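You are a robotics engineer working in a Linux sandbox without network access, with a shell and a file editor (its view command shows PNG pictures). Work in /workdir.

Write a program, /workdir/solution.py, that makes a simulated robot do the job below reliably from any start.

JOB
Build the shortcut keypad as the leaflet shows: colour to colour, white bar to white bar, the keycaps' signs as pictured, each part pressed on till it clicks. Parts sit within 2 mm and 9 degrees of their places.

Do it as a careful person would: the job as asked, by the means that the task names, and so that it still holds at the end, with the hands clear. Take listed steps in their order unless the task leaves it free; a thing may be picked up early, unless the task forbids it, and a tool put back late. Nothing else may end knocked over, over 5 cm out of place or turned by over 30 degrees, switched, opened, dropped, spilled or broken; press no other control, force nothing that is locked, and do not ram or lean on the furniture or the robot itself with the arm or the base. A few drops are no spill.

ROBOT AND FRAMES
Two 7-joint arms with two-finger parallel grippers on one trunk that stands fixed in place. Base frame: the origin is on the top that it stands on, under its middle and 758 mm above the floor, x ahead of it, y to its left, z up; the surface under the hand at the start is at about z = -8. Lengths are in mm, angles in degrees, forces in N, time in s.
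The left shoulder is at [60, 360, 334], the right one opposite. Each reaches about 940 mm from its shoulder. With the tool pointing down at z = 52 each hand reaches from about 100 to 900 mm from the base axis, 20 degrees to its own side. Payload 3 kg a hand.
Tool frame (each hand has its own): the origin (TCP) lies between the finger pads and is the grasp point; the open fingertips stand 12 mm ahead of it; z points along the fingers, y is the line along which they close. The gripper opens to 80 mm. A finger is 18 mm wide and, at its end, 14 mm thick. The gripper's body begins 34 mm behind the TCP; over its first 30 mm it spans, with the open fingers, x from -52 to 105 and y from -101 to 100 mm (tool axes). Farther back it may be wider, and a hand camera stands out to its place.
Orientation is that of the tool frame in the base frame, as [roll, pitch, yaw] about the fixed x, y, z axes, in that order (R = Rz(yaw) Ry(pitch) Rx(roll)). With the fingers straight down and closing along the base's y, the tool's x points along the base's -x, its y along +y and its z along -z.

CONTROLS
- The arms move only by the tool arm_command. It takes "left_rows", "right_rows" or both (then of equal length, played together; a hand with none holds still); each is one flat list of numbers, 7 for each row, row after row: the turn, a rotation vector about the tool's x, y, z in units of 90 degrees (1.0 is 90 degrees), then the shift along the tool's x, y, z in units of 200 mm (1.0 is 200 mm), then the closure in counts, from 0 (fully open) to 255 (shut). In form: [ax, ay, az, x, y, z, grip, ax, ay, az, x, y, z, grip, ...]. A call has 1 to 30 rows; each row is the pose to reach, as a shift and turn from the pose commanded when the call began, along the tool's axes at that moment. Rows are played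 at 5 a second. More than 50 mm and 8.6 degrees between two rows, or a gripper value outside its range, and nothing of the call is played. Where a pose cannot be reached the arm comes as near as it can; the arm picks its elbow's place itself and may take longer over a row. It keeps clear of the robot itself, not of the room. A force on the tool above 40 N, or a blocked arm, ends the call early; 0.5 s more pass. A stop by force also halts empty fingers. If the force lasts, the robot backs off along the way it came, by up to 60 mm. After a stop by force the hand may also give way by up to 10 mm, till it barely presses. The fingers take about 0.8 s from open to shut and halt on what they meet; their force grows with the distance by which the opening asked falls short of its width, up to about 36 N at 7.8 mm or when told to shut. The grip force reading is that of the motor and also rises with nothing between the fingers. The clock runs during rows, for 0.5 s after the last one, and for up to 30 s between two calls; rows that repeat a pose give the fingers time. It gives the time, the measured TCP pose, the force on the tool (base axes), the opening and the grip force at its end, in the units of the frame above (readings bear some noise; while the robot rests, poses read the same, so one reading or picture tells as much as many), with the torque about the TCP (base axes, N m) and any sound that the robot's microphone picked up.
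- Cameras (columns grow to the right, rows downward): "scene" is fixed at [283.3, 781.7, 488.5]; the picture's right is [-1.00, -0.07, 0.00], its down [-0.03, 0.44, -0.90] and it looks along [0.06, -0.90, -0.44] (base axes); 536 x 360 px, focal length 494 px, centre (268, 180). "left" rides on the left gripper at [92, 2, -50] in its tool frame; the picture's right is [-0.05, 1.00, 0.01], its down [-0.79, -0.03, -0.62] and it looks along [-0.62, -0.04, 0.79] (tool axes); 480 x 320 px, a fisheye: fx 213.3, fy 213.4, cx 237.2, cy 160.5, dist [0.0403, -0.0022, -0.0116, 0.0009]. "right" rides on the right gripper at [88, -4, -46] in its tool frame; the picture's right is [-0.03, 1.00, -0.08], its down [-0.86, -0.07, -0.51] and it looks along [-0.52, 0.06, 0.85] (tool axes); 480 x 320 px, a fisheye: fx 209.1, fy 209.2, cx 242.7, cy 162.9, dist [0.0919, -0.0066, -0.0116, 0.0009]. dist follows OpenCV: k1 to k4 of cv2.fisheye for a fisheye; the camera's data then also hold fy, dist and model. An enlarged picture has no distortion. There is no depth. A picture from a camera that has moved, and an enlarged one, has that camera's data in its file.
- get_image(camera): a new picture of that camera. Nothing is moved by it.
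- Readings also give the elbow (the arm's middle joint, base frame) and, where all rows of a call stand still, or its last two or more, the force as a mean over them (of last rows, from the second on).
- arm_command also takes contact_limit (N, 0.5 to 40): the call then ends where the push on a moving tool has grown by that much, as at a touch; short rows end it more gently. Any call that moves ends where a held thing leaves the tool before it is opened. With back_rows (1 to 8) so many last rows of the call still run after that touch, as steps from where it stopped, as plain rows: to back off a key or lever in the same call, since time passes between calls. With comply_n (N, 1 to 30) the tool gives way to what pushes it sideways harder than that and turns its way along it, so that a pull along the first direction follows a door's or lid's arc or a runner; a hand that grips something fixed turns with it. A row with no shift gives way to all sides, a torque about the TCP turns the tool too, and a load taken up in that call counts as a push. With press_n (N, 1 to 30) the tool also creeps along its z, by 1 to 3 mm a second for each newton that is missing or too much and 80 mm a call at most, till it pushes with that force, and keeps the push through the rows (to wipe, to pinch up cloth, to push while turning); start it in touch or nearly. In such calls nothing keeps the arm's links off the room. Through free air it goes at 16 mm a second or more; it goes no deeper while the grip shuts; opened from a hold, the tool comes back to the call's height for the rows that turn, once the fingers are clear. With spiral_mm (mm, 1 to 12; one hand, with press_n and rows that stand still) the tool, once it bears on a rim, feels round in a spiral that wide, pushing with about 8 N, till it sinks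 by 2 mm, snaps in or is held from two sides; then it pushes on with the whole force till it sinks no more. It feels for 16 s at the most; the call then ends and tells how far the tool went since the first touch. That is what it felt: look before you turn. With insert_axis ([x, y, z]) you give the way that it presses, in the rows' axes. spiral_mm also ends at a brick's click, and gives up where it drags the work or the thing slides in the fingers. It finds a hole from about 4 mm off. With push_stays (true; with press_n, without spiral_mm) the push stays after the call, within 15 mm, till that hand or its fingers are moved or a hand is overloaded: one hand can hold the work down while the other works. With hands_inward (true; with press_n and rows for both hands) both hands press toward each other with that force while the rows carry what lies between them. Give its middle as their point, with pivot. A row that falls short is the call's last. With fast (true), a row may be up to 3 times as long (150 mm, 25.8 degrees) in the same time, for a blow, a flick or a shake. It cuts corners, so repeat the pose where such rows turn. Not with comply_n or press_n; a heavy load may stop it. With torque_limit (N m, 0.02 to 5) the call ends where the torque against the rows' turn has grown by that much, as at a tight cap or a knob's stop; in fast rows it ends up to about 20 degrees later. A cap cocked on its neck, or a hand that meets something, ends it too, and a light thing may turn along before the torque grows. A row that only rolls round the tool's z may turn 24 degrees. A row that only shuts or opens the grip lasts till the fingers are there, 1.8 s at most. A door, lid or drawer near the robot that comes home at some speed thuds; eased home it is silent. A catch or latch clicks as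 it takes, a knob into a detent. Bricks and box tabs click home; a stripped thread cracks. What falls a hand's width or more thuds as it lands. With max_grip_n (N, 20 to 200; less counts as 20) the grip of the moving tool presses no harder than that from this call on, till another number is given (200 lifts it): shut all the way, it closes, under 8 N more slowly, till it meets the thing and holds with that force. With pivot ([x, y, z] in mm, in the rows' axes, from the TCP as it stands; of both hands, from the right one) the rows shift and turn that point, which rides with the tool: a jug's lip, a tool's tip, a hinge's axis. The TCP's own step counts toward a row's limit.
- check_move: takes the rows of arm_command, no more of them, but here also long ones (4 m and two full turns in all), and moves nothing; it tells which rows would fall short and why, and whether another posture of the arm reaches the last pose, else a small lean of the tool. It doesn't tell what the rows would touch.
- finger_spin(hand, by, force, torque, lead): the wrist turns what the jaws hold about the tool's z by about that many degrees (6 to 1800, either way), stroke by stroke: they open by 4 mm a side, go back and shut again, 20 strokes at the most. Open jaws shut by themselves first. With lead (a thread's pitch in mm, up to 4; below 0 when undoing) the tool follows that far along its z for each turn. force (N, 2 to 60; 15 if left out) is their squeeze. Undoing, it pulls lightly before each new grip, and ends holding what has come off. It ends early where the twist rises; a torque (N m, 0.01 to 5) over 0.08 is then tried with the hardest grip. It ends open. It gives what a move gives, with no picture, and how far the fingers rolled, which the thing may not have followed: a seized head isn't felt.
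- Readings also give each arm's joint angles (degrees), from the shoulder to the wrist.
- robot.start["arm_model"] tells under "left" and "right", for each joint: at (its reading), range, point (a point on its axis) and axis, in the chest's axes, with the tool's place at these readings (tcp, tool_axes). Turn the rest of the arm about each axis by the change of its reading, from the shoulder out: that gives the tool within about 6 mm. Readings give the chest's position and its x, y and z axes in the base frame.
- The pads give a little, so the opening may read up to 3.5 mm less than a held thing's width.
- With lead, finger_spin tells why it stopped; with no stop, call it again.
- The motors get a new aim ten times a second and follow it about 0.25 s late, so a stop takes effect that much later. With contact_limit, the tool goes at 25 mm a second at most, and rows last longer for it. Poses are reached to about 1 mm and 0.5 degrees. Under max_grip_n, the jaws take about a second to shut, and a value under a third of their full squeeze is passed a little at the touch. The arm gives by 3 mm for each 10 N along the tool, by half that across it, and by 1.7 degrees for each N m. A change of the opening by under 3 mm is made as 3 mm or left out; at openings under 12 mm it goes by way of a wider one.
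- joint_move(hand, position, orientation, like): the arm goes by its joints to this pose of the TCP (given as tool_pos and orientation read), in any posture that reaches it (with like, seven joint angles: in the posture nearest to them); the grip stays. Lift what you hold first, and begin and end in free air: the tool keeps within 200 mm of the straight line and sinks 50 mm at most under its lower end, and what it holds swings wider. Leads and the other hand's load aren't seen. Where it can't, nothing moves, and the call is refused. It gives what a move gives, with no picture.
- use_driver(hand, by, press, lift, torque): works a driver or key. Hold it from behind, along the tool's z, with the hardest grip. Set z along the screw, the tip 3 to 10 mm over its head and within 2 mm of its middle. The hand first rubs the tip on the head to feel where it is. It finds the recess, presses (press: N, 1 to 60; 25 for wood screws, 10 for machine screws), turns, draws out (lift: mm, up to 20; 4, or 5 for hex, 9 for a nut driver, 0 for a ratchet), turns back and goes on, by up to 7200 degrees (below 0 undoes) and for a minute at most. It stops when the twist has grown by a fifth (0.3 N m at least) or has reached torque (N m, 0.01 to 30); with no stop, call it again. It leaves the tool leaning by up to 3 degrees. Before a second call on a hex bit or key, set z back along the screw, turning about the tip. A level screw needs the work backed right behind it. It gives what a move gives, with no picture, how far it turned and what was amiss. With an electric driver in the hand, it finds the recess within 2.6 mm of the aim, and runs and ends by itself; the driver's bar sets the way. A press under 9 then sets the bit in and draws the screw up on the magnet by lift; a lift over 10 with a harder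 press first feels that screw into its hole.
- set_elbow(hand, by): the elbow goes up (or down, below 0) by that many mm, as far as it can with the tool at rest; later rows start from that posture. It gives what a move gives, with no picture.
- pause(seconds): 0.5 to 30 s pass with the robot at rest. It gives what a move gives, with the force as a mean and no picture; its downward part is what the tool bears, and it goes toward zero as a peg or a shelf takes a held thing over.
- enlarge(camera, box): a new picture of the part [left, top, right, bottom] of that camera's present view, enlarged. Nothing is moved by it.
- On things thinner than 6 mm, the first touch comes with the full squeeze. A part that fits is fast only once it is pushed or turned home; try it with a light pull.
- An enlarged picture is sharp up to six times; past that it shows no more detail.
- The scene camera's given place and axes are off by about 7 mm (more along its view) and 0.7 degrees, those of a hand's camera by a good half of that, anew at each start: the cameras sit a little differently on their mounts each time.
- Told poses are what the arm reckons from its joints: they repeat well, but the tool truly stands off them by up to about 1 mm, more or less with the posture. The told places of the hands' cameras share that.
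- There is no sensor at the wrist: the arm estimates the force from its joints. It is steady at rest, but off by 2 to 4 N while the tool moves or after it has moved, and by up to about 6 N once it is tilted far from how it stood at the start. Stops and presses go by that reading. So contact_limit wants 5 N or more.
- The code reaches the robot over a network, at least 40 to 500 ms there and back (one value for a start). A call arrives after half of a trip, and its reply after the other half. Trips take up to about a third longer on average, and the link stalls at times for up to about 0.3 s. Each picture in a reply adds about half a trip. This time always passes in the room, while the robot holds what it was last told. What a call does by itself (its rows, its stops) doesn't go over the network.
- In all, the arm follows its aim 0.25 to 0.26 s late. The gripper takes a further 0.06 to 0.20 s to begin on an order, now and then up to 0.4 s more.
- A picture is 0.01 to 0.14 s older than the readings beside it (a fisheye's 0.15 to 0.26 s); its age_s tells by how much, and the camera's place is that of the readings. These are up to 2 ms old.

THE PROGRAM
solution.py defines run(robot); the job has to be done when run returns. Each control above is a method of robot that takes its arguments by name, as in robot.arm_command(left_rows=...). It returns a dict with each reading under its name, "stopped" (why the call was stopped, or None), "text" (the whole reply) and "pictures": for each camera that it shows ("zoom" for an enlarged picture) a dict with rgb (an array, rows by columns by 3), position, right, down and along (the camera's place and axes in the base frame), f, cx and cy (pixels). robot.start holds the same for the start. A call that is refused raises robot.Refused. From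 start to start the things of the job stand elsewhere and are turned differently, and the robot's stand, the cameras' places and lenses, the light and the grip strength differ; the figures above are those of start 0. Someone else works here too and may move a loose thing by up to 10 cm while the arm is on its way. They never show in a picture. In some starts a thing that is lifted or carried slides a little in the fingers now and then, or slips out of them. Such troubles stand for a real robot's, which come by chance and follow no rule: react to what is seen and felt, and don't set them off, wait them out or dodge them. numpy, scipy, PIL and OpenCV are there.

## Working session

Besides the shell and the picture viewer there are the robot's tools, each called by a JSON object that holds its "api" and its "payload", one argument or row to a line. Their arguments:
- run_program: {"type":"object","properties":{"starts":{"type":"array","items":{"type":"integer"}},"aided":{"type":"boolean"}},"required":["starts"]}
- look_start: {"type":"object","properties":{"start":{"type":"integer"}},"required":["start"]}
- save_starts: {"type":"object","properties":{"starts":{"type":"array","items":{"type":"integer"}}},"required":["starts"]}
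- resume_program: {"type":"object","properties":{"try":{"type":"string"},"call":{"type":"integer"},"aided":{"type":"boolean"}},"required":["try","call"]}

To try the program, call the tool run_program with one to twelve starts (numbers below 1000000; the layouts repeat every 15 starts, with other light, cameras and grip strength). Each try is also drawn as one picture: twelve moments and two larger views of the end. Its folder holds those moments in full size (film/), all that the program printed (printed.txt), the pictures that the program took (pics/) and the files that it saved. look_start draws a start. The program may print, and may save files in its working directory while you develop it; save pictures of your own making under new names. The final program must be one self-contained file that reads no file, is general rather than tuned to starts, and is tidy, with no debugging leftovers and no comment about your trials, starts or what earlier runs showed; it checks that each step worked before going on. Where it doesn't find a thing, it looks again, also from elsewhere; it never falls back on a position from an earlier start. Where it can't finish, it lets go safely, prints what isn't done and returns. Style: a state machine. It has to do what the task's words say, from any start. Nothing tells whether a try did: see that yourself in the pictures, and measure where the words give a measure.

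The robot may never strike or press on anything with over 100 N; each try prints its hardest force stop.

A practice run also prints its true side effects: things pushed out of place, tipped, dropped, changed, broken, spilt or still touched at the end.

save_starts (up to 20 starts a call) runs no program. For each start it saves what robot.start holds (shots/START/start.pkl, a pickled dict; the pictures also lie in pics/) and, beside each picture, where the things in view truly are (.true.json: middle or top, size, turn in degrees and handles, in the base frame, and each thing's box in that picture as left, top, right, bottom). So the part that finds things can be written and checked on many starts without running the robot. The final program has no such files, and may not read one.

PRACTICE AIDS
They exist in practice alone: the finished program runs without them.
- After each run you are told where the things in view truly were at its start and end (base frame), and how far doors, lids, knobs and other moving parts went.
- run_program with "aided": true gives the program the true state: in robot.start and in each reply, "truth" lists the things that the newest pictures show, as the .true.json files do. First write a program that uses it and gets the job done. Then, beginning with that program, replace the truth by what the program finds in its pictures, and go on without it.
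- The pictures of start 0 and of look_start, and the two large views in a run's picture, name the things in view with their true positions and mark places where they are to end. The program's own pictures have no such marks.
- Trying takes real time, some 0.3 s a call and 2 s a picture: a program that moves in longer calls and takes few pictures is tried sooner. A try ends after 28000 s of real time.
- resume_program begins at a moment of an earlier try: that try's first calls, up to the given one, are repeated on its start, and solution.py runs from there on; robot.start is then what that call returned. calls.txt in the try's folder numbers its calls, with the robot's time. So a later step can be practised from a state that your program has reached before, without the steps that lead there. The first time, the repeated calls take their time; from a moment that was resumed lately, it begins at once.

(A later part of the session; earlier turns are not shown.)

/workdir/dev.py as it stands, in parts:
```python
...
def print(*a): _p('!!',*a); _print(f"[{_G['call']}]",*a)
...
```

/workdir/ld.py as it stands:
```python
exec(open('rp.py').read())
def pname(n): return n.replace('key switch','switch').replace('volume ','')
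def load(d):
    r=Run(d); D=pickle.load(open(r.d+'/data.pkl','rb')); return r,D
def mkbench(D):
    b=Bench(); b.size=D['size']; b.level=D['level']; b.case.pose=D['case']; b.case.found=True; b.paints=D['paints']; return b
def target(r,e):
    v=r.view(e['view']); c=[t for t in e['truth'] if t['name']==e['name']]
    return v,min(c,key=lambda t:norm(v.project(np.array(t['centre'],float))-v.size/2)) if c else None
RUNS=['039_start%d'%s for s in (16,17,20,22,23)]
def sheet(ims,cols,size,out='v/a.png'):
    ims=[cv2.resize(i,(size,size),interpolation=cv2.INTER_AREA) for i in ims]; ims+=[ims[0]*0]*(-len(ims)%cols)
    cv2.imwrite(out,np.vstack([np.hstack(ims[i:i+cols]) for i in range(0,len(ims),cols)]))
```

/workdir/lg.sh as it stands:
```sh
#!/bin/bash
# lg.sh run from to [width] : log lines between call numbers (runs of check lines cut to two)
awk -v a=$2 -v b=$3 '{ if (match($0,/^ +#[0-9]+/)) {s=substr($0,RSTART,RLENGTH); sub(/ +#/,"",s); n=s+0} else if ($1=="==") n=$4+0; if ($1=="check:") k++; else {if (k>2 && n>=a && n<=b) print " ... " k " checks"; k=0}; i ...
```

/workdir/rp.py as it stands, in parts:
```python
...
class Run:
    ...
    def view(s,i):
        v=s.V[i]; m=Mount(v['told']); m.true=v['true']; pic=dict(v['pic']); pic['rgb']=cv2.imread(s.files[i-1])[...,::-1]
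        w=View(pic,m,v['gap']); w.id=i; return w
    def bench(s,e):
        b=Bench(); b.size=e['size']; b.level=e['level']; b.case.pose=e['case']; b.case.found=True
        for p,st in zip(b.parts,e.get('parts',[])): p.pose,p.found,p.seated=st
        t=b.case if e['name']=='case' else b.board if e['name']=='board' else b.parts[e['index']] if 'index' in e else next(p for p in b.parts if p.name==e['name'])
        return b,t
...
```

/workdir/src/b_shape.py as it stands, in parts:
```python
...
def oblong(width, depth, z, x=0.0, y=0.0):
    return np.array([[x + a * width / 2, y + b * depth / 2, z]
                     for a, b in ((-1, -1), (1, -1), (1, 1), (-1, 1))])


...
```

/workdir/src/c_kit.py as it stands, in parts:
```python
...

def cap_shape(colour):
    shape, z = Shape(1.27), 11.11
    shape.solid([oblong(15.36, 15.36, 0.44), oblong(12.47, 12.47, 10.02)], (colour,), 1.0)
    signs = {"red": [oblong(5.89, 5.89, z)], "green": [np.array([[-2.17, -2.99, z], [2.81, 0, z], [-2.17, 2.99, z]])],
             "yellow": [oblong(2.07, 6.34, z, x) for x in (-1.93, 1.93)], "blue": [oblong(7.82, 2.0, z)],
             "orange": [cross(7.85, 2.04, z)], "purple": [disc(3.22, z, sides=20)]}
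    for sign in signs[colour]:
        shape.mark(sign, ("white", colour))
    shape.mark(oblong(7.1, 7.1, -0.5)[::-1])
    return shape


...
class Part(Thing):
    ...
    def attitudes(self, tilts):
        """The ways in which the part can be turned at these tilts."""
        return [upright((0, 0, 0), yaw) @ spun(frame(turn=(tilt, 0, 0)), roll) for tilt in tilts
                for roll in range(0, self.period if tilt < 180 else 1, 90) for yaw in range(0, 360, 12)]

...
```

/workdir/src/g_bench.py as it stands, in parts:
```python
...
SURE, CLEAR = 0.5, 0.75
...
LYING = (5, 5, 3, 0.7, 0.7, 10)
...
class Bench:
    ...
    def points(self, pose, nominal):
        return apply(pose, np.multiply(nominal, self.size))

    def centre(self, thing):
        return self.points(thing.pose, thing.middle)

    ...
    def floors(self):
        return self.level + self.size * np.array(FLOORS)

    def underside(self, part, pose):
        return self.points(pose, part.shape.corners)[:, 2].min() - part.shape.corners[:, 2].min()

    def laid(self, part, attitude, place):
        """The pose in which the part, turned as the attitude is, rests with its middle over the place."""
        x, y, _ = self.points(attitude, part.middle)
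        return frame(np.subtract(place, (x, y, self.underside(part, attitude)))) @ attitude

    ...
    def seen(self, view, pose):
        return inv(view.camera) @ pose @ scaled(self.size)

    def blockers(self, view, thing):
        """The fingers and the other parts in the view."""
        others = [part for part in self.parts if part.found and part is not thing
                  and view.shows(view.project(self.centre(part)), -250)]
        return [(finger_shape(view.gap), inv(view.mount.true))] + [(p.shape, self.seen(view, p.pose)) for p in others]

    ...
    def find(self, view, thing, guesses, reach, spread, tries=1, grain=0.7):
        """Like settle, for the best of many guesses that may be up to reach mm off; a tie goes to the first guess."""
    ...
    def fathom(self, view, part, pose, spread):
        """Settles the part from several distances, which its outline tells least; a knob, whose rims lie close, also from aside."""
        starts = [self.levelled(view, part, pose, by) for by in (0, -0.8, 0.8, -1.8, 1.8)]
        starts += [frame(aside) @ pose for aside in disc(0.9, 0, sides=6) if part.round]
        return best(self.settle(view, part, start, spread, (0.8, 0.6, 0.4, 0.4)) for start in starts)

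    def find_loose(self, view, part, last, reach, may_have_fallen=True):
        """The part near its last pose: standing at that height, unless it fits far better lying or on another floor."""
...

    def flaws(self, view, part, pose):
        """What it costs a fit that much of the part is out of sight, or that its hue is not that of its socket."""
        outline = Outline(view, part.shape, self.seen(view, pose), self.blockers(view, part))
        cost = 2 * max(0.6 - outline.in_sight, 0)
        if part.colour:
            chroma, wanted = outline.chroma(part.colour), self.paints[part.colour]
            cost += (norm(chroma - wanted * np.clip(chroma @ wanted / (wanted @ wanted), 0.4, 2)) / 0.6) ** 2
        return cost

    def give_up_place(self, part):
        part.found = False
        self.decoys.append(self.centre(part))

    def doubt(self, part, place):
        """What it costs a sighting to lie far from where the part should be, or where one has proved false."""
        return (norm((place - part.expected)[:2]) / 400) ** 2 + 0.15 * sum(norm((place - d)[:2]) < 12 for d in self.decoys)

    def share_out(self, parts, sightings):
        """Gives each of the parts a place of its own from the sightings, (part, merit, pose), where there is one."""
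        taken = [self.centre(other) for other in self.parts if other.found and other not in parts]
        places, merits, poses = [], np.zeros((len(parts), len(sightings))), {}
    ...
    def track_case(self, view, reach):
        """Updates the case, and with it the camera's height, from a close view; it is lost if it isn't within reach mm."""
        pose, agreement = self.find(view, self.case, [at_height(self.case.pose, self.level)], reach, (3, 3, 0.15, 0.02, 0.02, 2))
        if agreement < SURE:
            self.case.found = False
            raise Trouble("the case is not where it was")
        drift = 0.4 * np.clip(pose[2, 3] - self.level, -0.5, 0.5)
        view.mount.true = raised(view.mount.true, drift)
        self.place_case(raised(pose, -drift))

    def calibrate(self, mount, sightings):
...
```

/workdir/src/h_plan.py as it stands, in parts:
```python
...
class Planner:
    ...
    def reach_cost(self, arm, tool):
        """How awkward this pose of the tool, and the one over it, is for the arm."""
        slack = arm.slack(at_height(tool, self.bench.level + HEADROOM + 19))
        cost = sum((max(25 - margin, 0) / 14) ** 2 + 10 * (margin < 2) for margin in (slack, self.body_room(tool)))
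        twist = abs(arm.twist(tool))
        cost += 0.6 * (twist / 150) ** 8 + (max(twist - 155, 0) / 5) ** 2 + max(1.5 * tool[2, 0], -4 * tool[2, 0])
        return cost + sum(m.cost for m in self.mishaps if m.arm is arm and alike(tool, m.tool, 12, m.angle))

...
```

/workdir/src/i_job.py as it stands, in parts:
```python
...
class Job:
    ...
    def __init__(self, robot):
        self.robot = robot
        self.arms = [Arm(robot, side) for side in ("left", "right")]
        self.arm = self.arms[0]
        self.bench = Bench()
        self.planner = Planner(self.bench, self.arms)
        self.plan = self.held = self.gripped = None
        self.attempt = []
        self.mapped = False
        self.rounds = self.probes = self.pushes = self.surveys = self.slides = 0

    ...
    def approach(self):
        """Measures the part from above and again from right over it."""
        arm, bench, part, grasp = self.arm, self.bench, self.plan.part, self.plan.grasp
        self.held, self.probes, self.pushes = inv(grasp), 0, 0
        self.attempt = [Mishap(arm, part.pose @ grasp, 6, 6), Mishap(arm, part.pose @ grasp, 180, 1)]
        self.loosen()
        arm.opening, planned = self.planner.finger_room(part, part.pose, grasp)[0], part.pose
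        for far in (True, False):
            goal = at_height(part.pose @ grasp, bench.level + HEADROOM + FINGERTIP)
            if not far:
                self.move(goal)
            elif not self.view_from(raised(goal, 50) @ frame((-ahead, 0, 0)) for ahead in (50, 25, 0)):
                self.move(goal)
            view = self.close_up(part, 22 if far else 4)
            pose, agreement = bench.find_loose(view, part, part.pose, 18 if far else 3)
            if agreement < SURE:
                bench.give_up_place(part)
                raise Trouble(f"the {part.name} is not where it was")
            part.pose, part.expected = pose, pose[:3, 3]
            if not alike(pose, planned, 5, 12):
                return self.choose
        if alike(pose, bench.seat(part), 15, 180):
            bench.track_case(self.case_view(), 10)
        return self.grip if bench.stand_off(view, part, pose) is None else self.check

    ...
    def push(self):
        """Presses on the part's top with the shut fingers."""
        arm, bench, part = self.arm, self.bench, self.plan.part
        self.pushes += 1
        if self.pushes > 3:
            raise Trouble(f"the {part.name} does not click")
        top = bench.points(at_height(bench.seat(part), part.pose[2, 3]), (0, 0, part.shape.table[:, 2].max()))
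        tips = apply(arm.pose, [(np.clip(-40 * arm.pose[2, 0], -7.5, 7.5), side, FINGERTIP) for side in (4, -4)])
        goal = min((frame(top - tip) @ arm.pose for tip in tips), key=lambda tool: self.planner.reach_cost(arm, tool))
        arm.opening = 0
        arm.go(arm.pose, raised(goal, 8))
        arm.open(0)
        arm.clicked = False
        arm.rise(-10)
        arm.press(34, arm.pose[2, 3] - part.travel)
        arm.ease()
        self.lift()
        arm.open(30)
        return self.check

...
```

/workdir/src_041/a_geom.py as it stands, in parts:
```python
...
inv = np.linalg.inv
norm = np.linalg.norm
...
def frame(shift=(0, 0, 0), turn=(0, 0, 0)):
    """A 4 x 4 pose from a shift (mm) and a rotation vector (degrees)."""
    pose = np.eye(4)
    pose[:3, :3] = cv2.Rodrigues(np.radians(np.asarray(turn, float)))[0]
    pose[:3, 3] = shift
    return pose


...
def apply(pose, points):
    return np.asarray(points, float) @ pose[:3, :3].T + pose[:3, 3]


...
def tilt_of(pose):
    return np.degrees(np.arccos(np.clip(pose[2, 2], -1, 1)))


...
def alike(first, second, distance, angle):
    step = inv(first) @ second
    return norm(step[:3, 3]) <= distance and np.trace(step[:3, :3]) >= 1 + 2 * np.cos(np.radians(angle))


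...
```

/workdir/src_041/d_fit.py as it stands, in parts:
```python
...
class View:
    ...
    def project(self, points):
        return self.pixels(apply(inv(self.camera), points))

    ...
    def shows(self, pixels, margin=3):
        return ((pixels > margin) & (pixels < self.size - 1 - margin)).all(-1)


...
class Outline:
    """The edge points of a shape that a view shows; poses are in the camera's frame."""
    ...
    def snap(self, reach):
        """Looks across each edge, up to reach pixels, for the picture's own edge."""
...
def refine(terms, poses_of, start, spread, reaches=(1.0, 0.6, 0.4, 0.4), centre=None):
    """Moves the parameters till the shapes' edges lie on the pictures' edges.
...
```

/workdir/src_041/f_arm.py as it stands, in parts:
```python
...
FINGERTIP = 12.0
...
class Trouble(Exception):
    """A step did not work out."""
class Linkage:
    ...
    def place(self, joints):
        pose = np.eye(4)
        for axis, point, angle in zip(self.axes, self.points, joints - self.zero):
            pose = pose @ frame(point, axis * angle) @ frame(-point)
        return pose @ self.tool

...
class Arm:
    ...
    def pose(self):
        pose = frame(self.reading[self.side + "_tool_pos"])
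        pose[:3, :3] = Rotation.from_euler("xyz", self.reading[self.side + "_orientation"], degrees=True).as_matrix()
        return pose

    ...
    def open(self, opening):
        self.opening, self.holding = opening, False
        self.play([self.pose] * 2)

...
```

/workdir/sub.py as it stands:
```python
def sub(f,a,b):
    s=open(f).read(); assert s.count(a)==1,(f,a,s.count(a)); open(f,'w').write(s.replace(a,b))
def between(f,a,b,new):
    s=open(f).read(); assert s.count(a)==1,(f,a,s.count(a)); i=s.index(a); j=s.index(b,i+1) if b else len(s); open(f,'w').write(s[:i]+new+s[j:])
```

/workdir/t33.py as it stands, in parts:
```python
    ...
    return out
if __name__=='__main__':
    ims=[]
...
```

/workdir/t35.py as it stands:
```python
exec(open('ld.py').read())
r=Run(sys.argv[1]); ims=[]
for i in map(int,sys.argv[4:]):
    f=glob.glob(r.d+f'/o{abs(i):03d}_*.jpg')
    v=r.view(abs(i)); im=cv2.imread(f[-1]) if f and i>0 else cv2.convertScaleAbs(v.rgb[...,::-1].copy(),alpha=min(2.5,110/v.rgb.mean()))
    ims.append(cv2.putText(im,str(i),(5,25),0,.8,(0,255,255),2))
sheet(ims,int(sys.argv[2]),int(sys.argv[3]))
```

```bash
cd /workdir && ./lg.sh 042_start90 368 460 140 | grep -vE "PART|CENTRE|recover|settle|case q" | cut -c1-130; echo; ./lg.sh 042_start91 215 243 150 | grep -vE "PART|CENTRE|recover"; ./lg.sh 042_start104 268 278 150
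```

```text
 #368 3r [220.1, 202.7, 32.7] Fz -0.7 gap 14.5 
 #369 3r [221.0, 201.5, 32.5] Fz -0.1 gap 14.5 
 #370 3r [220.1, 202.7, 32.6] Fz 0.6 gap 14.5 
== insert call 370 t=514 real=607 right blue switch
 #371 7r [221.1, 203.0, 27.5] Fz 3.2 gap 14.5 
== press call 371 t=517 real=610 right blue switch
 #372 4r [221.1, 203.1, 27.5] Fz 6.7 gap 14.0 
 #373 4r [221.1, 203.1, 27.4] Fz 14.4 gap 14.0 
 #374 4r [221.1, 203.1, 27.3] Fz 18.3 gap 14.0 
 #375 3r [221.1, 203.1, 27.2] Fz 20.8 gap 14.0 
 #376 3r [221.1, 203.1, 27.2] Fz 22.5 gap 14.0 
 #377 8r [221.2, 202.9, 27.4] Fz 7.8 gap 14.0 
 #378 4r [221.0, 202.7, 27.4] Fz 3.7 gap 14.0 
 #379 2r [220.7, 202.2, 25.9] Fz 0.7 gap 24.0 
 #380 4r [220.4, 202.1, 57.3] Fz 0.4 gap 24.0 
== check call 380 t=531 real=628 right blue switch
 STAND blue switch 1.0 [0.55 0.02 1.75][-0. 0. 0.]
== push call 382 t=531 real=630 right blue switch
 #383 3r [223.9, 198.6, 44.6] Fz 0.4 gap 0.0 
 #384 2r [223.9, 198.5, 44.4] Fz 0.5 gap 0.0 
 #385 10r [223.9, 199.2, 36.3] Fz 4.7 gap 0.0 
 #386 4r [223.9, 199.6, 35.9] Fz 9.2 gap 0.0 
 #387 4r [224.1, 200.4, 35.5] Fz 11.9 gap 0.0 
 #388 4r [224.1, 200.3, 35.4] Fz 16.4 gap 0.0 
 #389 4r [224.1, 200.3, 35.3] Fz 21.5 gap 0.0 
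 #390 4r [224.1, 200.3, 35.3] Fz 26.5 gap 0.0 
 #391 4r [224.2, 200.3, 35.2] Fz 31.5 gap 0.0 
 #392 3r [224.2, 200.3, 35.2] Fz 34.1 gap 0.0 
 #393 10r [224.0, 199.9, 36.0] Fz 9.3 gap 0.0 
 #394 4r [223.9, 199.0, 36.0] Fz 5.4 gap 0.0 
 #395 3r [223.8, 198.9, 36.2] Fz 3.3 gap 0.0 
 #396 3r [223.6, 197.6, 54.8] Fz -0.1 gap 0.0 
 #397 2r [223.6, 197.6, 54.7] Fz -0.1 gap 30.0 
== check call 397 t=557 real=658 right blue switch
 STAND blue switch 1.0 [ 0.48 -0.08 1.6 ][-0. 0. -0.]
== push call 399 t=557 real=661 right blue switch
 #400 3r [223.6, 198.0, 44.8] Fz 0.1 gap 0.0 
 #401 2r [223.7, 198.0, 44.8] Fz 0.0 gap 0.0 
 #402 10r [223.5, 199.4, 36.5] Fz 3.2 gap 0.0 
 #403 4r [223.9, 199.5, 36.2] Fz 6.8 gap 0.0 
 #404 4r [224.3, 200.3, 35.6] Fz 10.8 gap 0.0 
 #405 4r [224.3, 200.4, 35.6] Fz 14.5 gap 0.0 
 #406 4r [224.3, 200.3, 35.4] Fz 18.7 gap 0.0 
 #407 4r [224.3, 200.3, 35.4] Fz 23.8 gap 0.0 
 #408 4r [224.3, 200.2, 35.3] Fz 28.0 gap 0.0 
 #409 3r [224.3, 200.2, 35.2] Fz 33.1 gap 0.0 
 #410 9r [224.3, 200.3, 35.5] Fz 11.2 gap 0.0 
 #411 5r [223.7, 199.0, 36.1] Fz 5.9 gap 0.0 
 #412 3r [223.8, 198.8, 36.3] Fz 3.9 gap 0.0 
 #413 3r [223.3, 198.2, 54.9] Fz -0.1 gap 0.0 
 #414 2r [223.3, 198.2, 54.8] Fz -0.1 gap 30.0 
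== check call 414 t=583 real=690 right blue switch
 STAND blue switch 1.33 [0.35 0.03 1.77][-0. 0. 0.2]
== push call 416 t=583 real=692 right blue switch
 #417 3r [224.0, 198.3, 44.7] Fz 0.0 gap 0.0 
 #418 2r [223.9, 198.4, 44.8] Fz -0.1 gap 0.0 
 #419 10r [224.4, 198.9, 36.5] Fz 5.8 gap 0.0 
 #420 4r [224.3, 198.9, 36.4] Fz 8.0 gap 0.0 
 #421 4r [224.6, 199.7, 35.7] Fz 12.6 gap 0.0 
 #422 4r [224.6, 199.9, 35.6] Fz 17.8 gap 0.0 
 #423 4r [224.6, 199.9, 35.5] Fz 22.9 gap 0.0 
 #424 4r [224.6, 199.8, 35.4] Fz 27.0 gap 0.0 
 #425 4r [224.6, 199.8, 35.4] Fz 32.0 gap 0.0 
 #426 3r [224.6, 199.8, 35.3] Fz 34.5 gap 0.0 
 #427 10r [224.4, 199.7, 35.7] Fz 13.1 gap 0.0 
 #428 5r [223.9, 198.2, 36.4] Fz 5.4 gap 0.0 
 #429 3r [223.7, 198.2, 36.5] Fz 4.1 gap 0.0 
 #430 3r [223.7, 197.7, 56.8] Fz 0.1 gap 0.0 
 #431 2r [223.8, 197.7, 56.6] Fz 0.1 gap 30.0 
== check call 431 t=609 real=720 right blue switch
 STAND blue switch 0.95 [ 0.66 -0.17 1.8 ][-0. 0. 0.]
== push call 433 t=609 real=721 right blue switch
!! Setback in push: the blue switch does not click
 #434 2r [223.8, 197.7, 56.6] Fz -0.1 gap 30.0 
== approach call 434 t=611 real=722 right blue switch
 PLAN cost 0.7 right yaw 0 rest None grasp 0/0 twist 134 radius 587 hand 99 fingers [24.35 7.25]
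 #437 26r [206.6, 156.8, 99.2] Fz -1.3 gap 24.0 [ 45 24 28 129 -21 31 -164]
 #438 joint_move [ 73 21 1 130 -1 29 -177] [114.0, -179.0, 600.9] 
 find_loose v97 blue switch q=0.82 [220.84 204.19 8.46][ 0. 0. 72.5] d [ 0.45 -0.75 0.49][ 0. 0. 179.9] hue 0.01 tilt 0 under -3.4
== approach call 439 t=619 real=728 right blue switch
 PLAN cost 1.7 right yaw 0 rest None grasp 0/0 twist 133 radius 587 hand 99 fingers [24.35 7.99]
 #442 4r [206.0, 156.8, 99.3] Fz 0.4 gap 24.0 
 find_loose v98 blue switch q=0.95 [220.81 204.28 8.41][ -0. -0. -107.6] d [ 0.07 0.06 -0.05][ 0. 0. 179.9] hue 0.02 tilt 0 under 
== approach call 443 t=622 real=731 right blue switch
 PLAN cost 0.7 right yaw 0 rest None grasp 0/0 twist 133 radius 587 hand 99 fingers [24.35 8.03]
 #446 4r [205.5, 155.9, 98.1] Fz -0.1 gap 24.0 
 find_loose v99 blue switch q=0.95 [220.99 204.26 8.64][ -0. -0. -107.5] d [-0.03 0.17 0.23][0. 0. 0.1] hue 0.01 tilt 0 under -3.3
 #449 6r [220.7, 204.2, 48.8] Fz 0.3 gap 24.0 [ 72 33 2 118 -2 29 -177]
 find_loose v100 blue switch q=1.00 [220.64 204.06 7.83][ -0. -0. -107.7] d [ 0.29 -0.28 -0.81][ 0. 0. -0.2] hue 0.00 tilt 0 under
 STAND blue switch 1.29 [ 0.36 -0.3 0.95][ 0. 0. -0.3]
== check call 451 t=627 real=737 right blue switch
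 STAND blue switch 1.45 [ 0.33 -0.04 1.15][ 0. -0. -0.3]
== push call 453 t=627 real=739 right blue switch
 #454 3r [217.0, 205.6, 43.8] Fz -0.1 gap 0.0 
 #455 2r [217.1, 205.7, 43.9] Fz -0.1 gap 0.0 
 #456 10r [217.3, 206.4, 34.8] Fz 1.1 gap 0.0 
 #457 4r [217.3, 206.6, 34.7] Fz 5.6 gap 0.0 
 #458 4r [217.4, 206.7, 34.5] Fz 10.2 gap 0.0 
 #459 4r [217.3, 206.6, 34.4] Fz 13.7 gap 0.0 
 #460 4r [217.4, 206.5, 34.5] Fz 18.0 gap 0.0 

 ... 4 checks
 #219 30r [316.8, -335.3, 47.3] Fz -1.9 gap 23.8 [ -37 12 28 160 -148 4 -50]
 #220 5r [286.1, -345.5, 46.4] Fz -1.7 gap 23.8 [ -45 11 34 164 -157 5 -43]
 #221 joint_move [ -62 13 45 166 -147 7 -59] [172.1, -444.1, 629.0] 
 find_loose v58 purple switch q=0.94 [ 285.43 -345.19 13.78][0. 0. 8.6] d [ 0.29 -0.02 -2.85][0. 0. 0.5] hue 0.01 tilt 0 under 3.6
 #224 6r [286.5, -344.4, 47.5] Fz -2.7 gap 23.8 [ -62 13 46 166 -147 7 -59]
 find_loose v59 purple switch q=0.95 [ 285.35 -345.03 13.78][0. 0. 8.5] d [-0.06 0.17 -0. ][ 0. 0. -0.1] hue 0.02 tilt 0 under 3.6
== grip call 225 t=340 real=366 right purple switch
 #227 10r {'contact_limit': 8} [286.7, -345.0, 38.3] Fz 1.0 gap 23.8 ['stopped in row 9 (right hand): the force on the tool changed by as much as was 
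!! Setback in grip: the way down to the purple switch is blocked
 #228 3r [286.2, -344.5, 54.8] Fz -3.4 gap 23.8 
== approach call 228 t=346 real=371 right purple switch
 PLAN cost 5.7 right yaw 0 rest None grasp 0/12 twist 140 radius 227 hand 99 fingers [21.49 2.24]
 check (row 1: the arm would meet the robot's body; short by 27.0 mm and 0.0 degrees; another posture of the arm reaches the last pose)
 check (row 1: the arm would meet the robot's body; short by 19.0 mm and 0.0 degrees; another posture of the arm reaches the last pose)
 ... 3 checks
 #233 4r [287.4, -344.9, 47.9] Fz -0.5 gap 20.8 
 find_loose v60 purple switch q=0.94 [ 285.54 -345.32 13.78][0. 0. 8.6] d [ 0.15 -0.31 -0. ][0. 0. 0.1] hue 0.01 tilt 0 under 3.6
 #236 4r [286.1, -345.5, 46.6] Fz -1.0 gap 20.8 
 find_loose v61 purple switch q=0.96 [ 285.19 -345.09 13.78][0. 0. 8.5] d [-0.31 0.28 0. ][ 0. 0. -0.1] hue 0.02 tilt 0 under 3.6
== grip call 237 t=352 real=378 right purple switch
 #239 3r [287.1, -344.6, 46.8] Fz -1.5 gap 20.8 
 #240 3r [286.9, -345.1, 46.7] Fz -2.3 gap 20.8 
 #241 10r {'contact_limit': 8} [287.1, -344.9, 38.0] Fz 0.0 gap 20.8 ['stopped in row 9 (right hand): the force on the tool changed by as much as was 
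!! Setback in grip: the way down to the purple switch is blocked
 #242 3r [286.1, -344.3, 55.2] Fz -3.4 gap 20.8 
== change_arm call 242 t=361 real=389 right purple switch
 check (row 6: the arm would meet the robot's body; short by 10.0 mm and 7.0 degrees; another posture of the arm reaches
 check (row 11: joint 5, 6 at its end; short by 13.0 mm and 7.0 degrees; another posture of the 
 #268 10r {'contact_limit': 8} [237.3, -46.8, 39.2] Fz 0.7 gap 24.2 
 #269 2r [237.3, -46.8, 39.3] Fz 0.8 gap 14.4 
 #270 3r [237.0, -46.3, 60.0] Fz 0.3 gap 14.4 
== carry call 270 t=334 real=409 left orange switch
 #272 18r [151.4, 129.2, 60.2] Fz -1.2 gap 14.4 [139 -3 -75 174 -29 20 -2]
 find v70 case q=0.99 [192.3 123.7 15.2][ 0. -0. -94.4] d [ 0.23 0.04 -0.1 ][ 0. -0. -0.] 
 find_held v71 orange switch q=0.96 [151.3 127.8 40.13][ 0.1 -0.5 -94.1] d [-0.09 -0.77 0.75][ 0.4 -0.3 0.2] hue 0.01 tilt 0 under 24.8
== align call 275 t=339 real=420 left orange switch
 #276 5r [151.3, 129.1, 57.5] Fz 0.9 gap 14.4 
!! Setback in align: the arm fell short of its pose
== recover call 276 t=342 real=422 left orange switch
 #277 2r [151.1, 128.4, 60.0] Fz -2.5 gap 14.4 
== set_down call 277 t=343 real=423 left orange switch
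```

```bash
cd /workdir && ./lg.sh 042_start90 355 367 140 | grep -vE "PART|recover" | cut -c1-150;./lg.sh 042_start90 461 490 140 | grep -vE "PART|CENTRE|recover|settle" | cut -c1-130; grep -E "snap" runs/042_start90/log.txt | sed -e 's/.*F \[//' -e 's/gap.*//' | tr '\n' ' '; python t35.py 042_start90 3 400 90 92 100
```

```text
== align call 355 t=495 real=579 right blue switch
 #356 5r [220.2, 203.8, 32.7] Fz -1.1 gap 14.5 
 find v85 case q=0.96 [251.55 162. 11.61][ -0. 0. -107.4] d [-0.05 0.33 -0.29][-0. 0. 0.] 
 find_held v86 blue switch q=0.98 [221.11 204.68 13.27][ -0.2 0.1 -107.8] d [-0.21 0.08 -0.08][ 0.2 0.1 -0.2] hue 0.08 tilt 0 under 1.3
 #359 3r [221.0, 202.9, 32.2] Fz 0.3 gap 14.5 
 #360 3r [221.0, 203.1, 32.5] Fz -0.1 gap 14.5 
 #361 3r [221.1, 203.4, 32.8] Fz 0.1 gap 14.5 
 CENTRE 0.25 [220.81 203.38 26.12] calls 3 first [-0.61 0.42] left [0.29 0.02]
== insert call 361 t=503 real=590 right blue switch
 #362 7r [221.1, 203.5, 30.2] Fz 9.3 gap 14.5 
 #363 4r [221.1, 203.5, 30.2] Fz 4.3 gap 14.5 
 #364 4r [221.0, 203.5, 31.1] Fz 0.1 gap 14.5 
== align call 364 t=508 real=597 right blue switch
 #365 3r [221.0, 203.4, 33.0] Fz 1.4 gap 14.5 
 find v87 case q=0.97 [251.65 162.23 11.55][ -0. 0. -107.4] d [-0.24 0.03 -0.35][-0. 0. 0.] 
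 find_held v88 blue switch q=0.99 [221.85 204.79 13.47][ 0.4 0.2 -107.3] d [-0.1 -0.01 0.08][-0.1 0. 0. ] hue 0.06 tilt 0 under 1.5
 #461 4r [217.4, 206.2, 33.5] Fz 22.6 gap 0.0 ['heard: snap'] 
 #462 8r [217.4, 206.2, 33.7] Fz 8.9 gap 0.0 
 #463 4r [217.3, 206.1, 33.8] Fz 4.1 gap 0.0 
 #464 3r [216.6, 205.3, 55.3] Fz -0.3 gap 0.0 
 #465 2r [216.6, 205.4, 55.3] Fz -0.3 gap 30.0 
== check call 465 t=650 real=761 right blue switch
 find v104 case q=1.00 [250.91 162.25 11.97][ 0. -0. -107.3] d [-0.05 0.09 0.07][0. 0. 0.] 
 STAND blue switch -0.05 [ 0.23 -0.07 -0.28][-0. -0. -0.3]
== approach call 467 t=650 real=763 right yellow keycap
 PLAN cost 0.0 right yaw 180 rest None grasp 37/0 twist 13 radius 306 hand 99 fingers [32.73 16.95]
 #470 20r [177.9, -45.6, 99.7] Fz -0.8 gap 33.0 [ 92 -4 -24 168 -5 16 -48]
 find_loose v106 yellow keycap q=0.99 [201.61 -89.21 15.54][ 0. 0. -6.7] d [-0.32 -0.21 -2.23][0. 0. 0.1] hue 0.00 tilt 0 under 3.
 #473 6r [201.2, -89.9, 49.7] Fz 0.0 gap 33.0 [ 84 8 -13 169 31 4 -80]
 find_loose v107 yellow keycap q=0.96 [201.67 -89.01 15.54][ 0. 0. -6.6] d [ 0.04 0.21 -0. ][0. 0. 0.1] hue 0.04 tilt 0 under 3.6
== grip call 474 t=659 real=771 right yellow keycap
 #476 3r [202.3, -88.8, 49.0] Fz -2.4 gap 33.0 
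 #477 3r [201.4, -89.2, 49.0] Fz -0.7 gap 33.0 
 #478 10r {'contact_limit': 8} [201.1, -88.7, 29.1] Fz -1.6 gap 33.0 
 #479 2r [201.0, -88.9, 28.9] Fz 0.1 gap 22.8 
 #480 4r [201.1, -88.9, 57.3] Fz -1.1 gap 22.8 
== carry call 480 t=668 real=779 right yellow keycap
 #482 13r [241.7, 131.9, 49.4] Fz -0.4 gap 22.8 [ 75 26 -4 131 5 23 -134]
 find v108 case q=0.95 [250.97 162.21 11.91][ -0. -0. -107.4] d [0.02 0.07 0.01][-0. -0. -0.1] 
 find_held v109 yellow keycap q=0.94 [242.02 132.44 36.05][-0.3 0.6 72.6] d [ 0.12 -0.09 0.1 ][0.1 0.2 0.2] hue 0.02 tilt 1 under 
== align call 484 t=672 real=787 right yellow keycap
 #485 4r [241.2, 131.4, 36.8] Fz -0.3 gap 22.8 
 find v110 case q=0.99 [250.97 162.32 11.94][ -0. -0. -107.3] d [-0.11 -0.03 0.03][-0. -0. 0.1] 
 find_held v111 yellow keycap q=0.96 [241.54 132.31 23.46][ 0.7 -0.3 72.8] d [ 0.01 0.04 -0.03][ 0. -0.1 0.2] hue 0.01 tilt 1 unde
== insert call 487 t=674 real=793 right yellow keycap
 #488 7r [241.3, 131.7, 33.3] Fz 2.4 gap 22.8 
== press call 488 t=677 real=797 right yellow keycap
 #489 4r [241.3, 131.7, 33.2] Fz 7.7 gap 22.8 
 #490 4r [241.4, 131.8, 33.1] Fz 12.9 gap 22.8 
-4.3, 0.3, 19.5]  -3.0, -0.2, 22.7]  -2.0, -0.5, 15.9]  -2.4, -0.7, 13.7]  -3.6, 0.3, 18.5]  -3.0, -0.3, 20.1]  -3.0, -6.7, 22.6]  -4.6, -6.2, 20.2]  -2.9, -3.3, 14.0]  -5.1, -6.0, 19.2]  -1.7, -3.1, 12.5]  -3.9, -3.6, 16.9]  -3.4, -4.6, 15.2]  -1.9, 0.4, 7.8]  -3.8, -1.0, 9.1]  
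```

View /workdir/v/a.png

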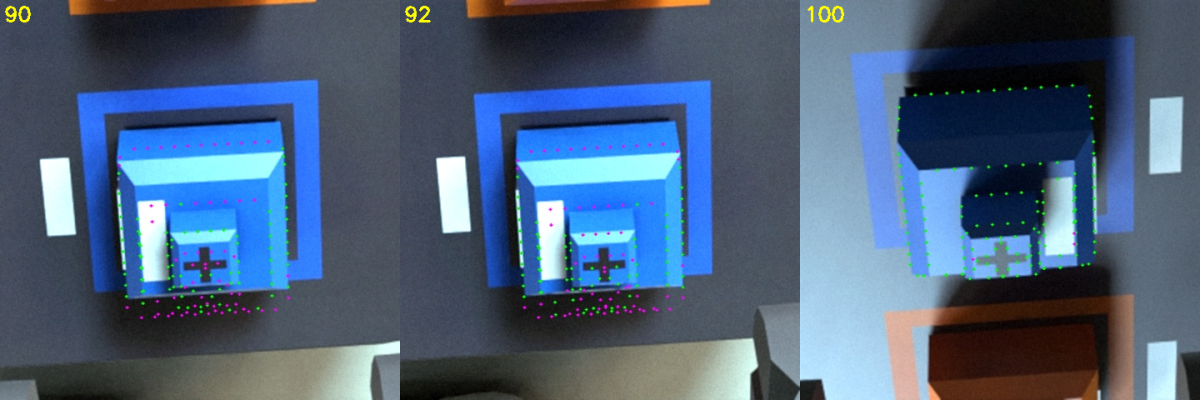

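```bash
cd /workdir && grep -E "#(37[1-6]|38[5-9]|39[0-2]|42[4-6]|45[6-9]|46[01]) " runs/042_start90/log.txt | sed -e 's/  */ /g' | cut -c1-75; grep -B30 "push call 382" runs/042_start90/log.txt | grep -c PLAN; awk '/PLAN/{p=$0} /== push/{print $0, substr(p,index(p,"grasp"),30)}' runs/042_start{90,99,102}/log.txt | cut -c1-120
```

```text
 #371 7r [221.1, 203.0, 27.5] F [1.3, 1.2, 3.2] gap 14.5 
 #372 4r [221.1, 203.1, 27.5] F [0.6, -0.6, 6.7] gap 14.0 
 #373 4r [221.1, 203.1, 27.4] F [-0.6, -4.3, 14.4] gap 14.0 
 #374 4r [221.1, 203.1, 27.3] F [0.6, -4.8, 18.3] gap 14.0 
 #375 3r [221.1, 203.1, 27.2] F [0.3, -6.0, 20.8] gap 14.0 
 #376 3r [221.1, 203.1, 27.2] F [-1.0, -4.9, 22.5] gap 14.0 
 #385 10r [223.9, 199.2, 36.3] F [0.0, 0.8, 4.7] gap 0.0 
 #386 4r [223.9, 199.6, 35.9] F [-0.3, 0.6, 9.2] gap 0.0 
 #387 4r [224.1, 200.4, 35.5] F [-0.2, 0.3, 11.9] gap 0.0 
 #388 4r [224.1, 200.3, 35.4] F [-0.4, 0.1, 16.4] gap 0.0 
 #389 4r [224.1, 200.3, 35.3] F [-1.1, -2.5, 21.5] gap 0.0 
 #390 4r [224.1, 200.3, 35.3] F [-1.8, -5.2, 26.5] gap 0.0 
 #391 4r [224.2, 200.3, 35.2] F [-2.4, -7.6, 31.5] gap 0.0 
 #392 3r [224.2, 200.3, 35.2] F [-2.7, -8.8, 34.1] gap 0.0 
 #424 4r [224.6, 199.8, 35.4] F [-0.8, -5.4, 27.0] gap 0.0 
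 #425 4r [224.6, 199.8, 35.4] F [-1.6, -7.8, 32.0] gap 0.0 
 #426 3r [224.6, 199.8, 35.3] F [-1.8, -9.2, 34.5] gap 0.0 
 #456 10r [217.3, 206.4, 34.8] F [-0.9, -0.1, 1.1] gap 0.0 
 #457 4r [217.3, 206.6, 34.7] F [-1.6, -2.6, 5.6] gap 0.0 
 #458 4r [217.4, 206.7, 34.5] F [-2.7, -4.6, 10.2] gap 0.0 
 #459 4r [217.3, 206.6, 34.4] F [-2.7, -3.2, 13.7] gap 0.0 
 #460 4r [217.4, 206.5, 34.5] F [-3.6, -4.9, 18.0] gap 0.0 
 #461 4r [217.4, 206.2, 33.5] F [-3.0, -6.7, 22.6] gap 0.0 ['heard: snap'] 
0
== push call 288 t=406 real=477 left orange switch grasp 0/0 twist 125 radius 367
== push call 382 t=531 real=630 right blue switch grasp 0/12 twist 99 radius 242
== push call 399 t=557 real=661 right blue switch grasp 0/12 twist 99 radius 242
== push call 416 t=583 real=692 right blue switch grasp 0/12 twist 99 radius 242
== push call 433 t=609 real=721 right blue switch grasp 0/12 twist 99 radius 242
== push call 453 t=627 real=739 right blue switch grasp 0/0 twist 133 radius 587
== push call 182 t=229 real=289 right yellow switch grasp -0/0 twist 29 radius 372
== push call 199 t=253 real=319 right yellow switch grasp -0/0 twist 29 radius 372
== push call 280 t=350 real=447 right red switch grasp 0/0 twist -86 radius 528
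== push call 381 t=476 real=629 right orange switch grasp 0/12 twist 114 radius 43
== push call 399 t=502 real=661 right orange switch grasp 0/12 twist 114 radius 43
== push call 127 t=180 real=215 right display grasp 0/0 twist -18 radius 420
== push call 175 t=247 real=302 right yellow switch grasp 0/0 twist -40 radius 500
== push call 247 t=356 real=429 right green switch grasp 0/0 twist -48 radius 365
== push call 295 t=422 real=519 right red switch grasp 0/0 twist -35 radius 438
== push call 359 t=513 real=634 right purple switch grasp -0/0 twist 32 radius 386
== push call 438 t=623 real=763 right blue switch grasp 0/12 twist -108 radius 5
```

```bash
cd /workdir && cat > e.py <<'E'
from sub import *
K,G,H,J='src/c_kit.py','src/g_bench.py','src/h_plan.py','src/i_job.py'
sub(G,'''    def underside(self''','''    def floor_under(self, point, margin):
        """The height of the board's or the case's top if the point lies over it, or within the margin of it; else of the desk."""
        for thing, z in zip((self.board, self.case), self.floors()):
            if (abs(apply(inv(thing.pose), point) / self.size - thing.middle) < thing.extent / 2 + margin)[:2].all():
                return z
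        return self.floors().min()

    def underside(self''')
between(G,'    def flaws','    def give_up_place','''    def flaws(self, view, part, pose):
        """What it costs a fit that much of the part is out of sight, that its hue is not that of its socket,
        that it is sunk or afloat, or that another part is in plain sight at its place."""
        outline = Outline(view, part.shape, self.seen(view, pose), self.blockers(view, part))
        middle, underside = self.points(pose, part.middle), self.underside(part, pose)
        cost = 2 * max(0.6 - outline.in_sight, 0)
        if part.colour:
            chroma, wanted = outline.chroma(part.colour), self.paints[part.colour]
            cost += (norm(chroma - wanted * np.clip(chroma @ wanted / (wanted @ wanted), 0.4, 2)) / 0.6) ** 2
        if self.board.pose is not None:
            cost += np.clip((self.floor_under(middle, -3) - 7 - underside) / 20, 0, 0.4)
            cost += np.clip((underside - 11 - self.floor_under(middle, 5)) / 40, 0, 0.15)
        for other in self.parts:
            apart = norm(view.project(self.centre(other)) - view.project(middle)) / outline.px_per_mm
            if other.seated and apart < 10:
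                _, (plain,) = refine([(view, other.shape, ())], lambda x: [self.seen(view, frame(x) @ other.pose)], np.zeros(3), (2, 2, 1))
                cost += max(plain - SURE, 0)
        return cost

''')
sub(J,'self.rounds = self.probes = self.pushes =','self.rounds = self.looks = self.probes = self.pushes =')
sub(J,'''        self.held, self.probes, self.pushes = inv(grasp), 0, 0
''','''        self.held, self.probes, self.pushes = inv(grasp), 0, 0
        looks, self.looks = self.looks + 1, 0
''')
sub(J,'''            if agreement < SURE:
                bench.give_up_place(part)
                raise Trouble(f"the {part.name} is not where it was")
            part.pose, part.expected = pose, pose[:3, 3]
            if not alike(pose, planned, 5, 12):
                return self.choose
''','''            confirmed = alike(pose, planned, 5, 12)
            if agreement < (SURE if confirmed or looks < 3 else CLEAR):
                bench.give_up_place(part)
                raise Trouble(f"the {part.name} is not where it was")
            part.pose, part.expected = pose, pose[:3, 3]
            if not confirmed:
                self.looks = looks
                return self.choose
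''')
sub(J,'''side, FINGERTIP) for side in (4, -4)])
        goal = min((frame(top - tip) @ arm.pose for tip in tips), key=lambda tool: self.planner.reach_cost(arm, tool))
''','''side * (-1) ** self.pushes, FINGERTIP) for side in (4, -4)])
        goal = min((frame(top - tip) @ arm.pose for tip in tips), key=lambda tool: max(self.planner.reach_cost(arm, tool), 3))
''')
sub(J,'''"""Presses on the part's top with the shut fingers."""''','''"""Presses on the part's top with the shut fingers, with the other tip each time."""''')
sub('ld.py',"b.paints=D['paints']; return b","b.paints=D['paints']\n    for p in b.parts: p.pose=np.eye(4)\n    return b")
E
python e.py; cat > t36.py <<'E'
exec(open('ld.py').read())
from multiprocessing import Pool
cv2.setNumThreads(1)
r=Run(sys.argv[1]); lo,hi=int(sys.argv[2]),int(sys.argv[3])
def work(e):
    b,t=r.bench(e); v=r.view(e['view']); B=[x for x in r.log if x['name']=='board']
    if B: b.board.pose=B[0]['pose']
    t0=time.time(); p,q=b.find_loose(v,t,e['guess'],t.extent[0]/2+2 if e['state']=='survey' else 18)
    return f"v{e['view']} {e['name']} was q{e['q']:.2f} t{tilt_of(e['pose']):.0f} u{b.underside(t,e['pose'])-b.level:.1f} | q{q:.2f} f{b.flaws(v,t,p):.2f} t{tilt_of(p):.0f} u{b.underside(t,p)-b.level:.1f} {b.points(p,t.middle)} {time.time()-t0:.1f}s"
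print('\n'.join(Pool(2).map(work,[e for e in r.log if lo<=e['view']<=hi and e['index']>=0 and e['state'] in('survey','approach')])))
E
python t36.py 042_start104 110 124
```

```text
v110 yellow keycap was q0.73 t0 u-20.5 | q0.35 f0.32 t98 u-0.3 [192.49  95.    22.47] 4.0s
v110 yellow keycap was q0.69 t0 u-4.3 | q0.64 f0.00 t166 u-20.5 [199.3   12.24   1.9 ] 4.0s
v111 yellow keycap was q0.43 t0 u10.2 | q0.44 f0.00 t0 u10.2 [ 245.25 -110.41   30.8 ] 2.9s
v112 yellow keycap was q0.59 t0 u-5.2 | q0.19 f0.67 t0 u-5.2 [186.28  96.03  15.34] 4.0s
v113 yellow keycap was q0.68 t180 u-0.3 | q0.34 f0.35 t180 u-0.3 [189.05  92.15  20.31] 5.1s
v114 yellow keycap was q0.55 t180 u-4.3 | q0.13 f0.42 t180 u-4.3 [191.22  91.59  16.34] 3.9s
v115 yellow keycap was q0.62 t25 u-0.3 | q0.13 f0.49 t25 u-0.3 [190.4   81.56  23.16] 4.8s
v116 yellow keycap was q0.64 t179 u3.6 | q0.21 f0.43 t179 u3.6 [191.15  91.68  24.32] 3.8s
v117 yellow keycap was q0.58 t0 u3.6 | q0.16 f0.42 t0 u3.6 [193.07  89.94  24.23] 4.0s
v118 yellow keycap was q0.64 t0 u-0.3 | q0.33 f0.32 t0 u-0.3 [191.73  93.63  20.29] 4.0s
v119 yellow keycap was q0.58 t110 u17.5 | q0.15 f0.42 t179 u1.6 [188.89  91.36  22.37] 3.7s
v120 yellow keycap was q0.60 t179 u6.8 | q0.23 f0.37 t179 u6.7 [190.31  85.61  27.39] 4.8s
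v121 yellow keycap was q0.75 t98 u-20.5 | q0.18 f0.42 t0 u3.6 [191.2   87.74  24.24] 5.0s
v122 yellow keycap was q0.62 t152 u3.6 | q0.21 f0.42 t152 u3.6 [181.47  94.12  27.59] 3.7s
v123 yellow keycap was q0.67 t178 u18.9 | q0.19 f0.49 t178 u18.9 [197.44  93.87  39.75] 3.9s
v124 yellow keycap was q0.57 t0 u6.9 | q0.18 f0.38 t180 u3.6 [191.57  90.65  24.26] 4.7s
```

```bash
cd /workdir && cat > t37.py <<'E'
exec(open('ld.py').read())
def zoom(w,b,t,pose,R=40,k=5):
    u=w.project(b.points(pose,t.middle)).astype(int)
    raw=cv2.getRectSubPix(w.rgb[...,::-1].copy(),(2*R+1,2*R+1),(float(u[0]),float(u[1]))); raw=cv2.convertScaleAbs(raw,alpha=min(3,100/raw.mean()))
    im=cv2.resize(raw,None,fx=k,fy=k,interpolation=cv2.INTER_CUBIC)
    o=Outline(w,t.shape,b.seen(w,pose),b.blockers(w,t)); o.snap(max(1.9,.4*o.px_per_mm)); e=abs(((o.pixels-o.targets)*o.normals).sum(1))
    for x,f,d in zip((o.pixels-u+R+.5)*k,o.found,e): cv2.circle(im,(int(x[0]),int(x[1])),2,(0,255,0) if f and d<max(.8,.2*o.px_per_mm) else (255,0,255),-1)
    return im
if __name__=='__main__':
    r=Run('042_start104'); e=[e for e in r.log if e['view']==110][1]; b,t=r.bench(e); v=r.view(110); ims=[]
    for tilt in (180,172):
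        p,q=b.find(v,t,[b.laid(t,a,(199.3,12.2,b.floors()[2])) for a in t.attitudes([tilt])],8,LYING,12); print(q,b.underside(t,p)-b.level); p,q=b.fathom(v,t,p,LYING); print(q,tilt_of(p),b.underside(t,p)-b.level)
        ims.append(zoom(v,b,t,p))
    sheet(ims,2,405)
E
python t37.py
```

```text
0.6187157310958714 -18.222336904227287
0.6187157310958714 179.93659772863353 -17.23396201492587
0.7816803745934626 -18.82527571346696
0.7915181824318263 172.3109666766471 -17.611322640717024
```

View /workdir/v/a.png

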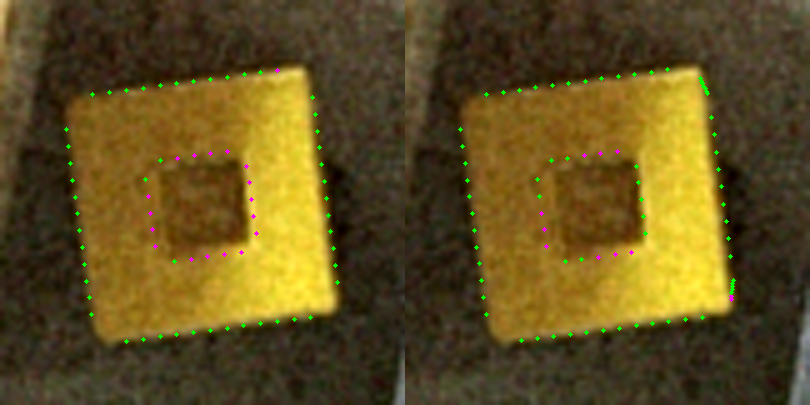

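```bash
cd /workdir && cat > t38.py <<'E'
exec(open('t37.py').read().split("if __name__")[0])
src=open('src/c_kit.py').read(); ims=[]
def variant(size,z):
    g=dict(globals()); exec(src.replace('oblong(7.1, 7.1, -0.5)',f'oblong({size},{size},{z})'),g); return g['cap_shape']
V=[(7.1,-.5),(6.0,-.5),(6.0,0.2),(6.1,0.7),(6.3,.2)]; F=[variant(*x) for x in V]
cases=[]
for d in RUNS:
    r,D=load(d)
    for e in D['data']:
        if e['kind'] in('near','far','survey'):
            for t in e['truth']:
                if 'keycap' in t['name'] and t['tilt']>175 and t['centre'][2]>-30:
                    v=r.view(e['view']); c=np.array(t['centre'],float)
                    if v.shows(v.project(c),60): b=mkbench(D); cases.append((d+e['kind'],v,b,next(p for p in b.parts if p.name==t['name']),c))
r=Run('042_start104'); e=[e for e in r.log if e['view']==110][1]; b,t=r.bench(e); cases.append(('104',r.view(110),b,t,np.array([199.3,12.2,0.])))
for d,v,b,t,c in cases:
    qs=[]
    for f in F:
        t.shape=f(t.colour); p,q=b.find(v,t,[b.laid(t,a,c-(0,0,5.2)) for a in t.attitudes([180])],4,LYING,12); p,q=b.fathom(v,t,p,LYING); qs.append(q)
        if f is F[2]: k=Outline(v,t.shape,b.seen(v,p)).px_per_mm; ims.append(zoom(v,b,t,p,int(13*k),max(1,int(12/k))))
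    print(d,v.id,np.array(qs))
sheet(ims[::max(1,len(ims)//10)][:10],5,280)
E
python t38.py
```

```text
039_start16survey 66 [0.77 0.65 0.73 0.85 0.76]
039_start16survey 66 [0.69 0.89 0.78 0.98 0.88]
039_start16survey 77 [0.79 0.62 0.71 0.85 0.75]
039_start16survey 77 [0.66 0.78 0.76 0.97 0.86]
039_start16survey 86 [0.76 0.78 0.69 0.78 0.85]
039_start16survey 86 [0.67 0.77 0.64 0.9  0.84]
039_start16far 100 [0.83 0.92 0.84 1.   0.85]
039_start16far 109 [0.89 0.8  0.88 0.97 0.85]
039_start16far 109 [0.87 0.67 0.92 1.   0.9 ]
039_start16near 110 [0.86 0.73 0.97 0.95 0.94]
039_start16near 111 [0.98 0.67 0.9  1.   0.9 ]
039_start16far 112 [0.8  0.9  0.97 1.   0.9 ]
039_start16far 112 [0.78 0.7  0.84 0.97 0.87]
039_start16near 113 [0.78 0.79 0.82 0.82 0.77]
039_start16near 114 [0.79 0.78 0.79 0.8  0.8 ]
039_start16near 114 [0.77 0.75 0.83 0.8  0.78]
039_start17survey 72 [0.74 0.83 0.73 0.92 0.8 ]
039_start17survey 79 [0.8  0.64 0.88 0.76 0.82]
039_start17survey 91 [0.77 0.75 0.8  0.92 0.86]
039_start20survey 59 [0.92 0.73 0.83 0.9  0.83]
039_start20survey 60 [0.79 0.76 0.76 0.98 0.87]
039_start20survey 61 [0.72 0.59 0.58 0.77 0.58]
039_start20survey 66 [0.92 0.78 0.88 0.96 0.83]
039_start20survey 70 [0.79 0.75 0.82 0.97 0.76]
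039_start20survey 72 [0.77 0.62 0.62 0.75 0.62]
039_start20survey 76 [0.89 0.7  0.85 0.96 0.88]
039_start20survey 80 [0.64 0.62 0.65 0.75 0.59]
039_start20survey 81 [0.79 0.82 0.8  1.   0.77]
039_start20near 98 [0.98 0.82 0.97 1.   1.  ]
039_start20near 99 [0.98 0.85 0.97 1.   0.9 ]
039_start20far 103 [0.96 0.9  0.84 1.   0.9 ]
039_start20near 104 [0.89 0.77 0.9  1.   1.  ]
039_start20near 105 [1.   0.69 1.   1.   0.82]
039_start20far 109 [0.89 0.9  0.82 1.   0.95]
039_start20near 110 [0.83 0.82 0.85 1.   0.97]
039_start20near 111 [0.89 0.8  1.   1.   1.  ]
039_start22survey 68 [0.64 0.84 0.82 0.79 0.84]
039_start22survey 69 [0.67 0.87 0.9  0.98 0.83]
039_start22survey 75 [0.59 0.69 0.71 0.73 0.83]
039_start22survey 77 [0.64 0.7  0.65 0.75 0.84]
039_start22survey 79 [0.72 0.7  0.69 0.85 0.81]
039_start22survey 86 [0.74 0.9  0.9  1.   0.84]
039_start22survey 87 [0.8  0.84 0.9  1.   0.79]
039_start22far 106 [0.72 0.78 0.8  0.8  0.87]
039_start22far 109 [0.75 0.9  0.88 0.97 0.79]
039_start22near 110 [0.8  0.65 0.84 0.92 0.91]
039_start22near 111 [0.87 0.67 0.77 0.78 0.79]
039_start22far 121 [0.65 0.71 0.79 0.83 0.85]
039_start23survey 75 [0.78 0.75 0.75 0.95 0.68]
039_start23survey 87 [0.66 0.59 0.69 0.78 0.64]
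039_start23survey 99 [0.75 0.65 0.76 0.77 0.58]
039_start23far 122 [0.83 0.74 0.75 0.98 0.85]
039_start23near 123 [1.   0.82 0.95 1.   1.  ]
039_start23near 124 [0.87 0.72 1.   1.   0.97]
104 110 [0.62 0.83 0.91 0.98 0.86]
```

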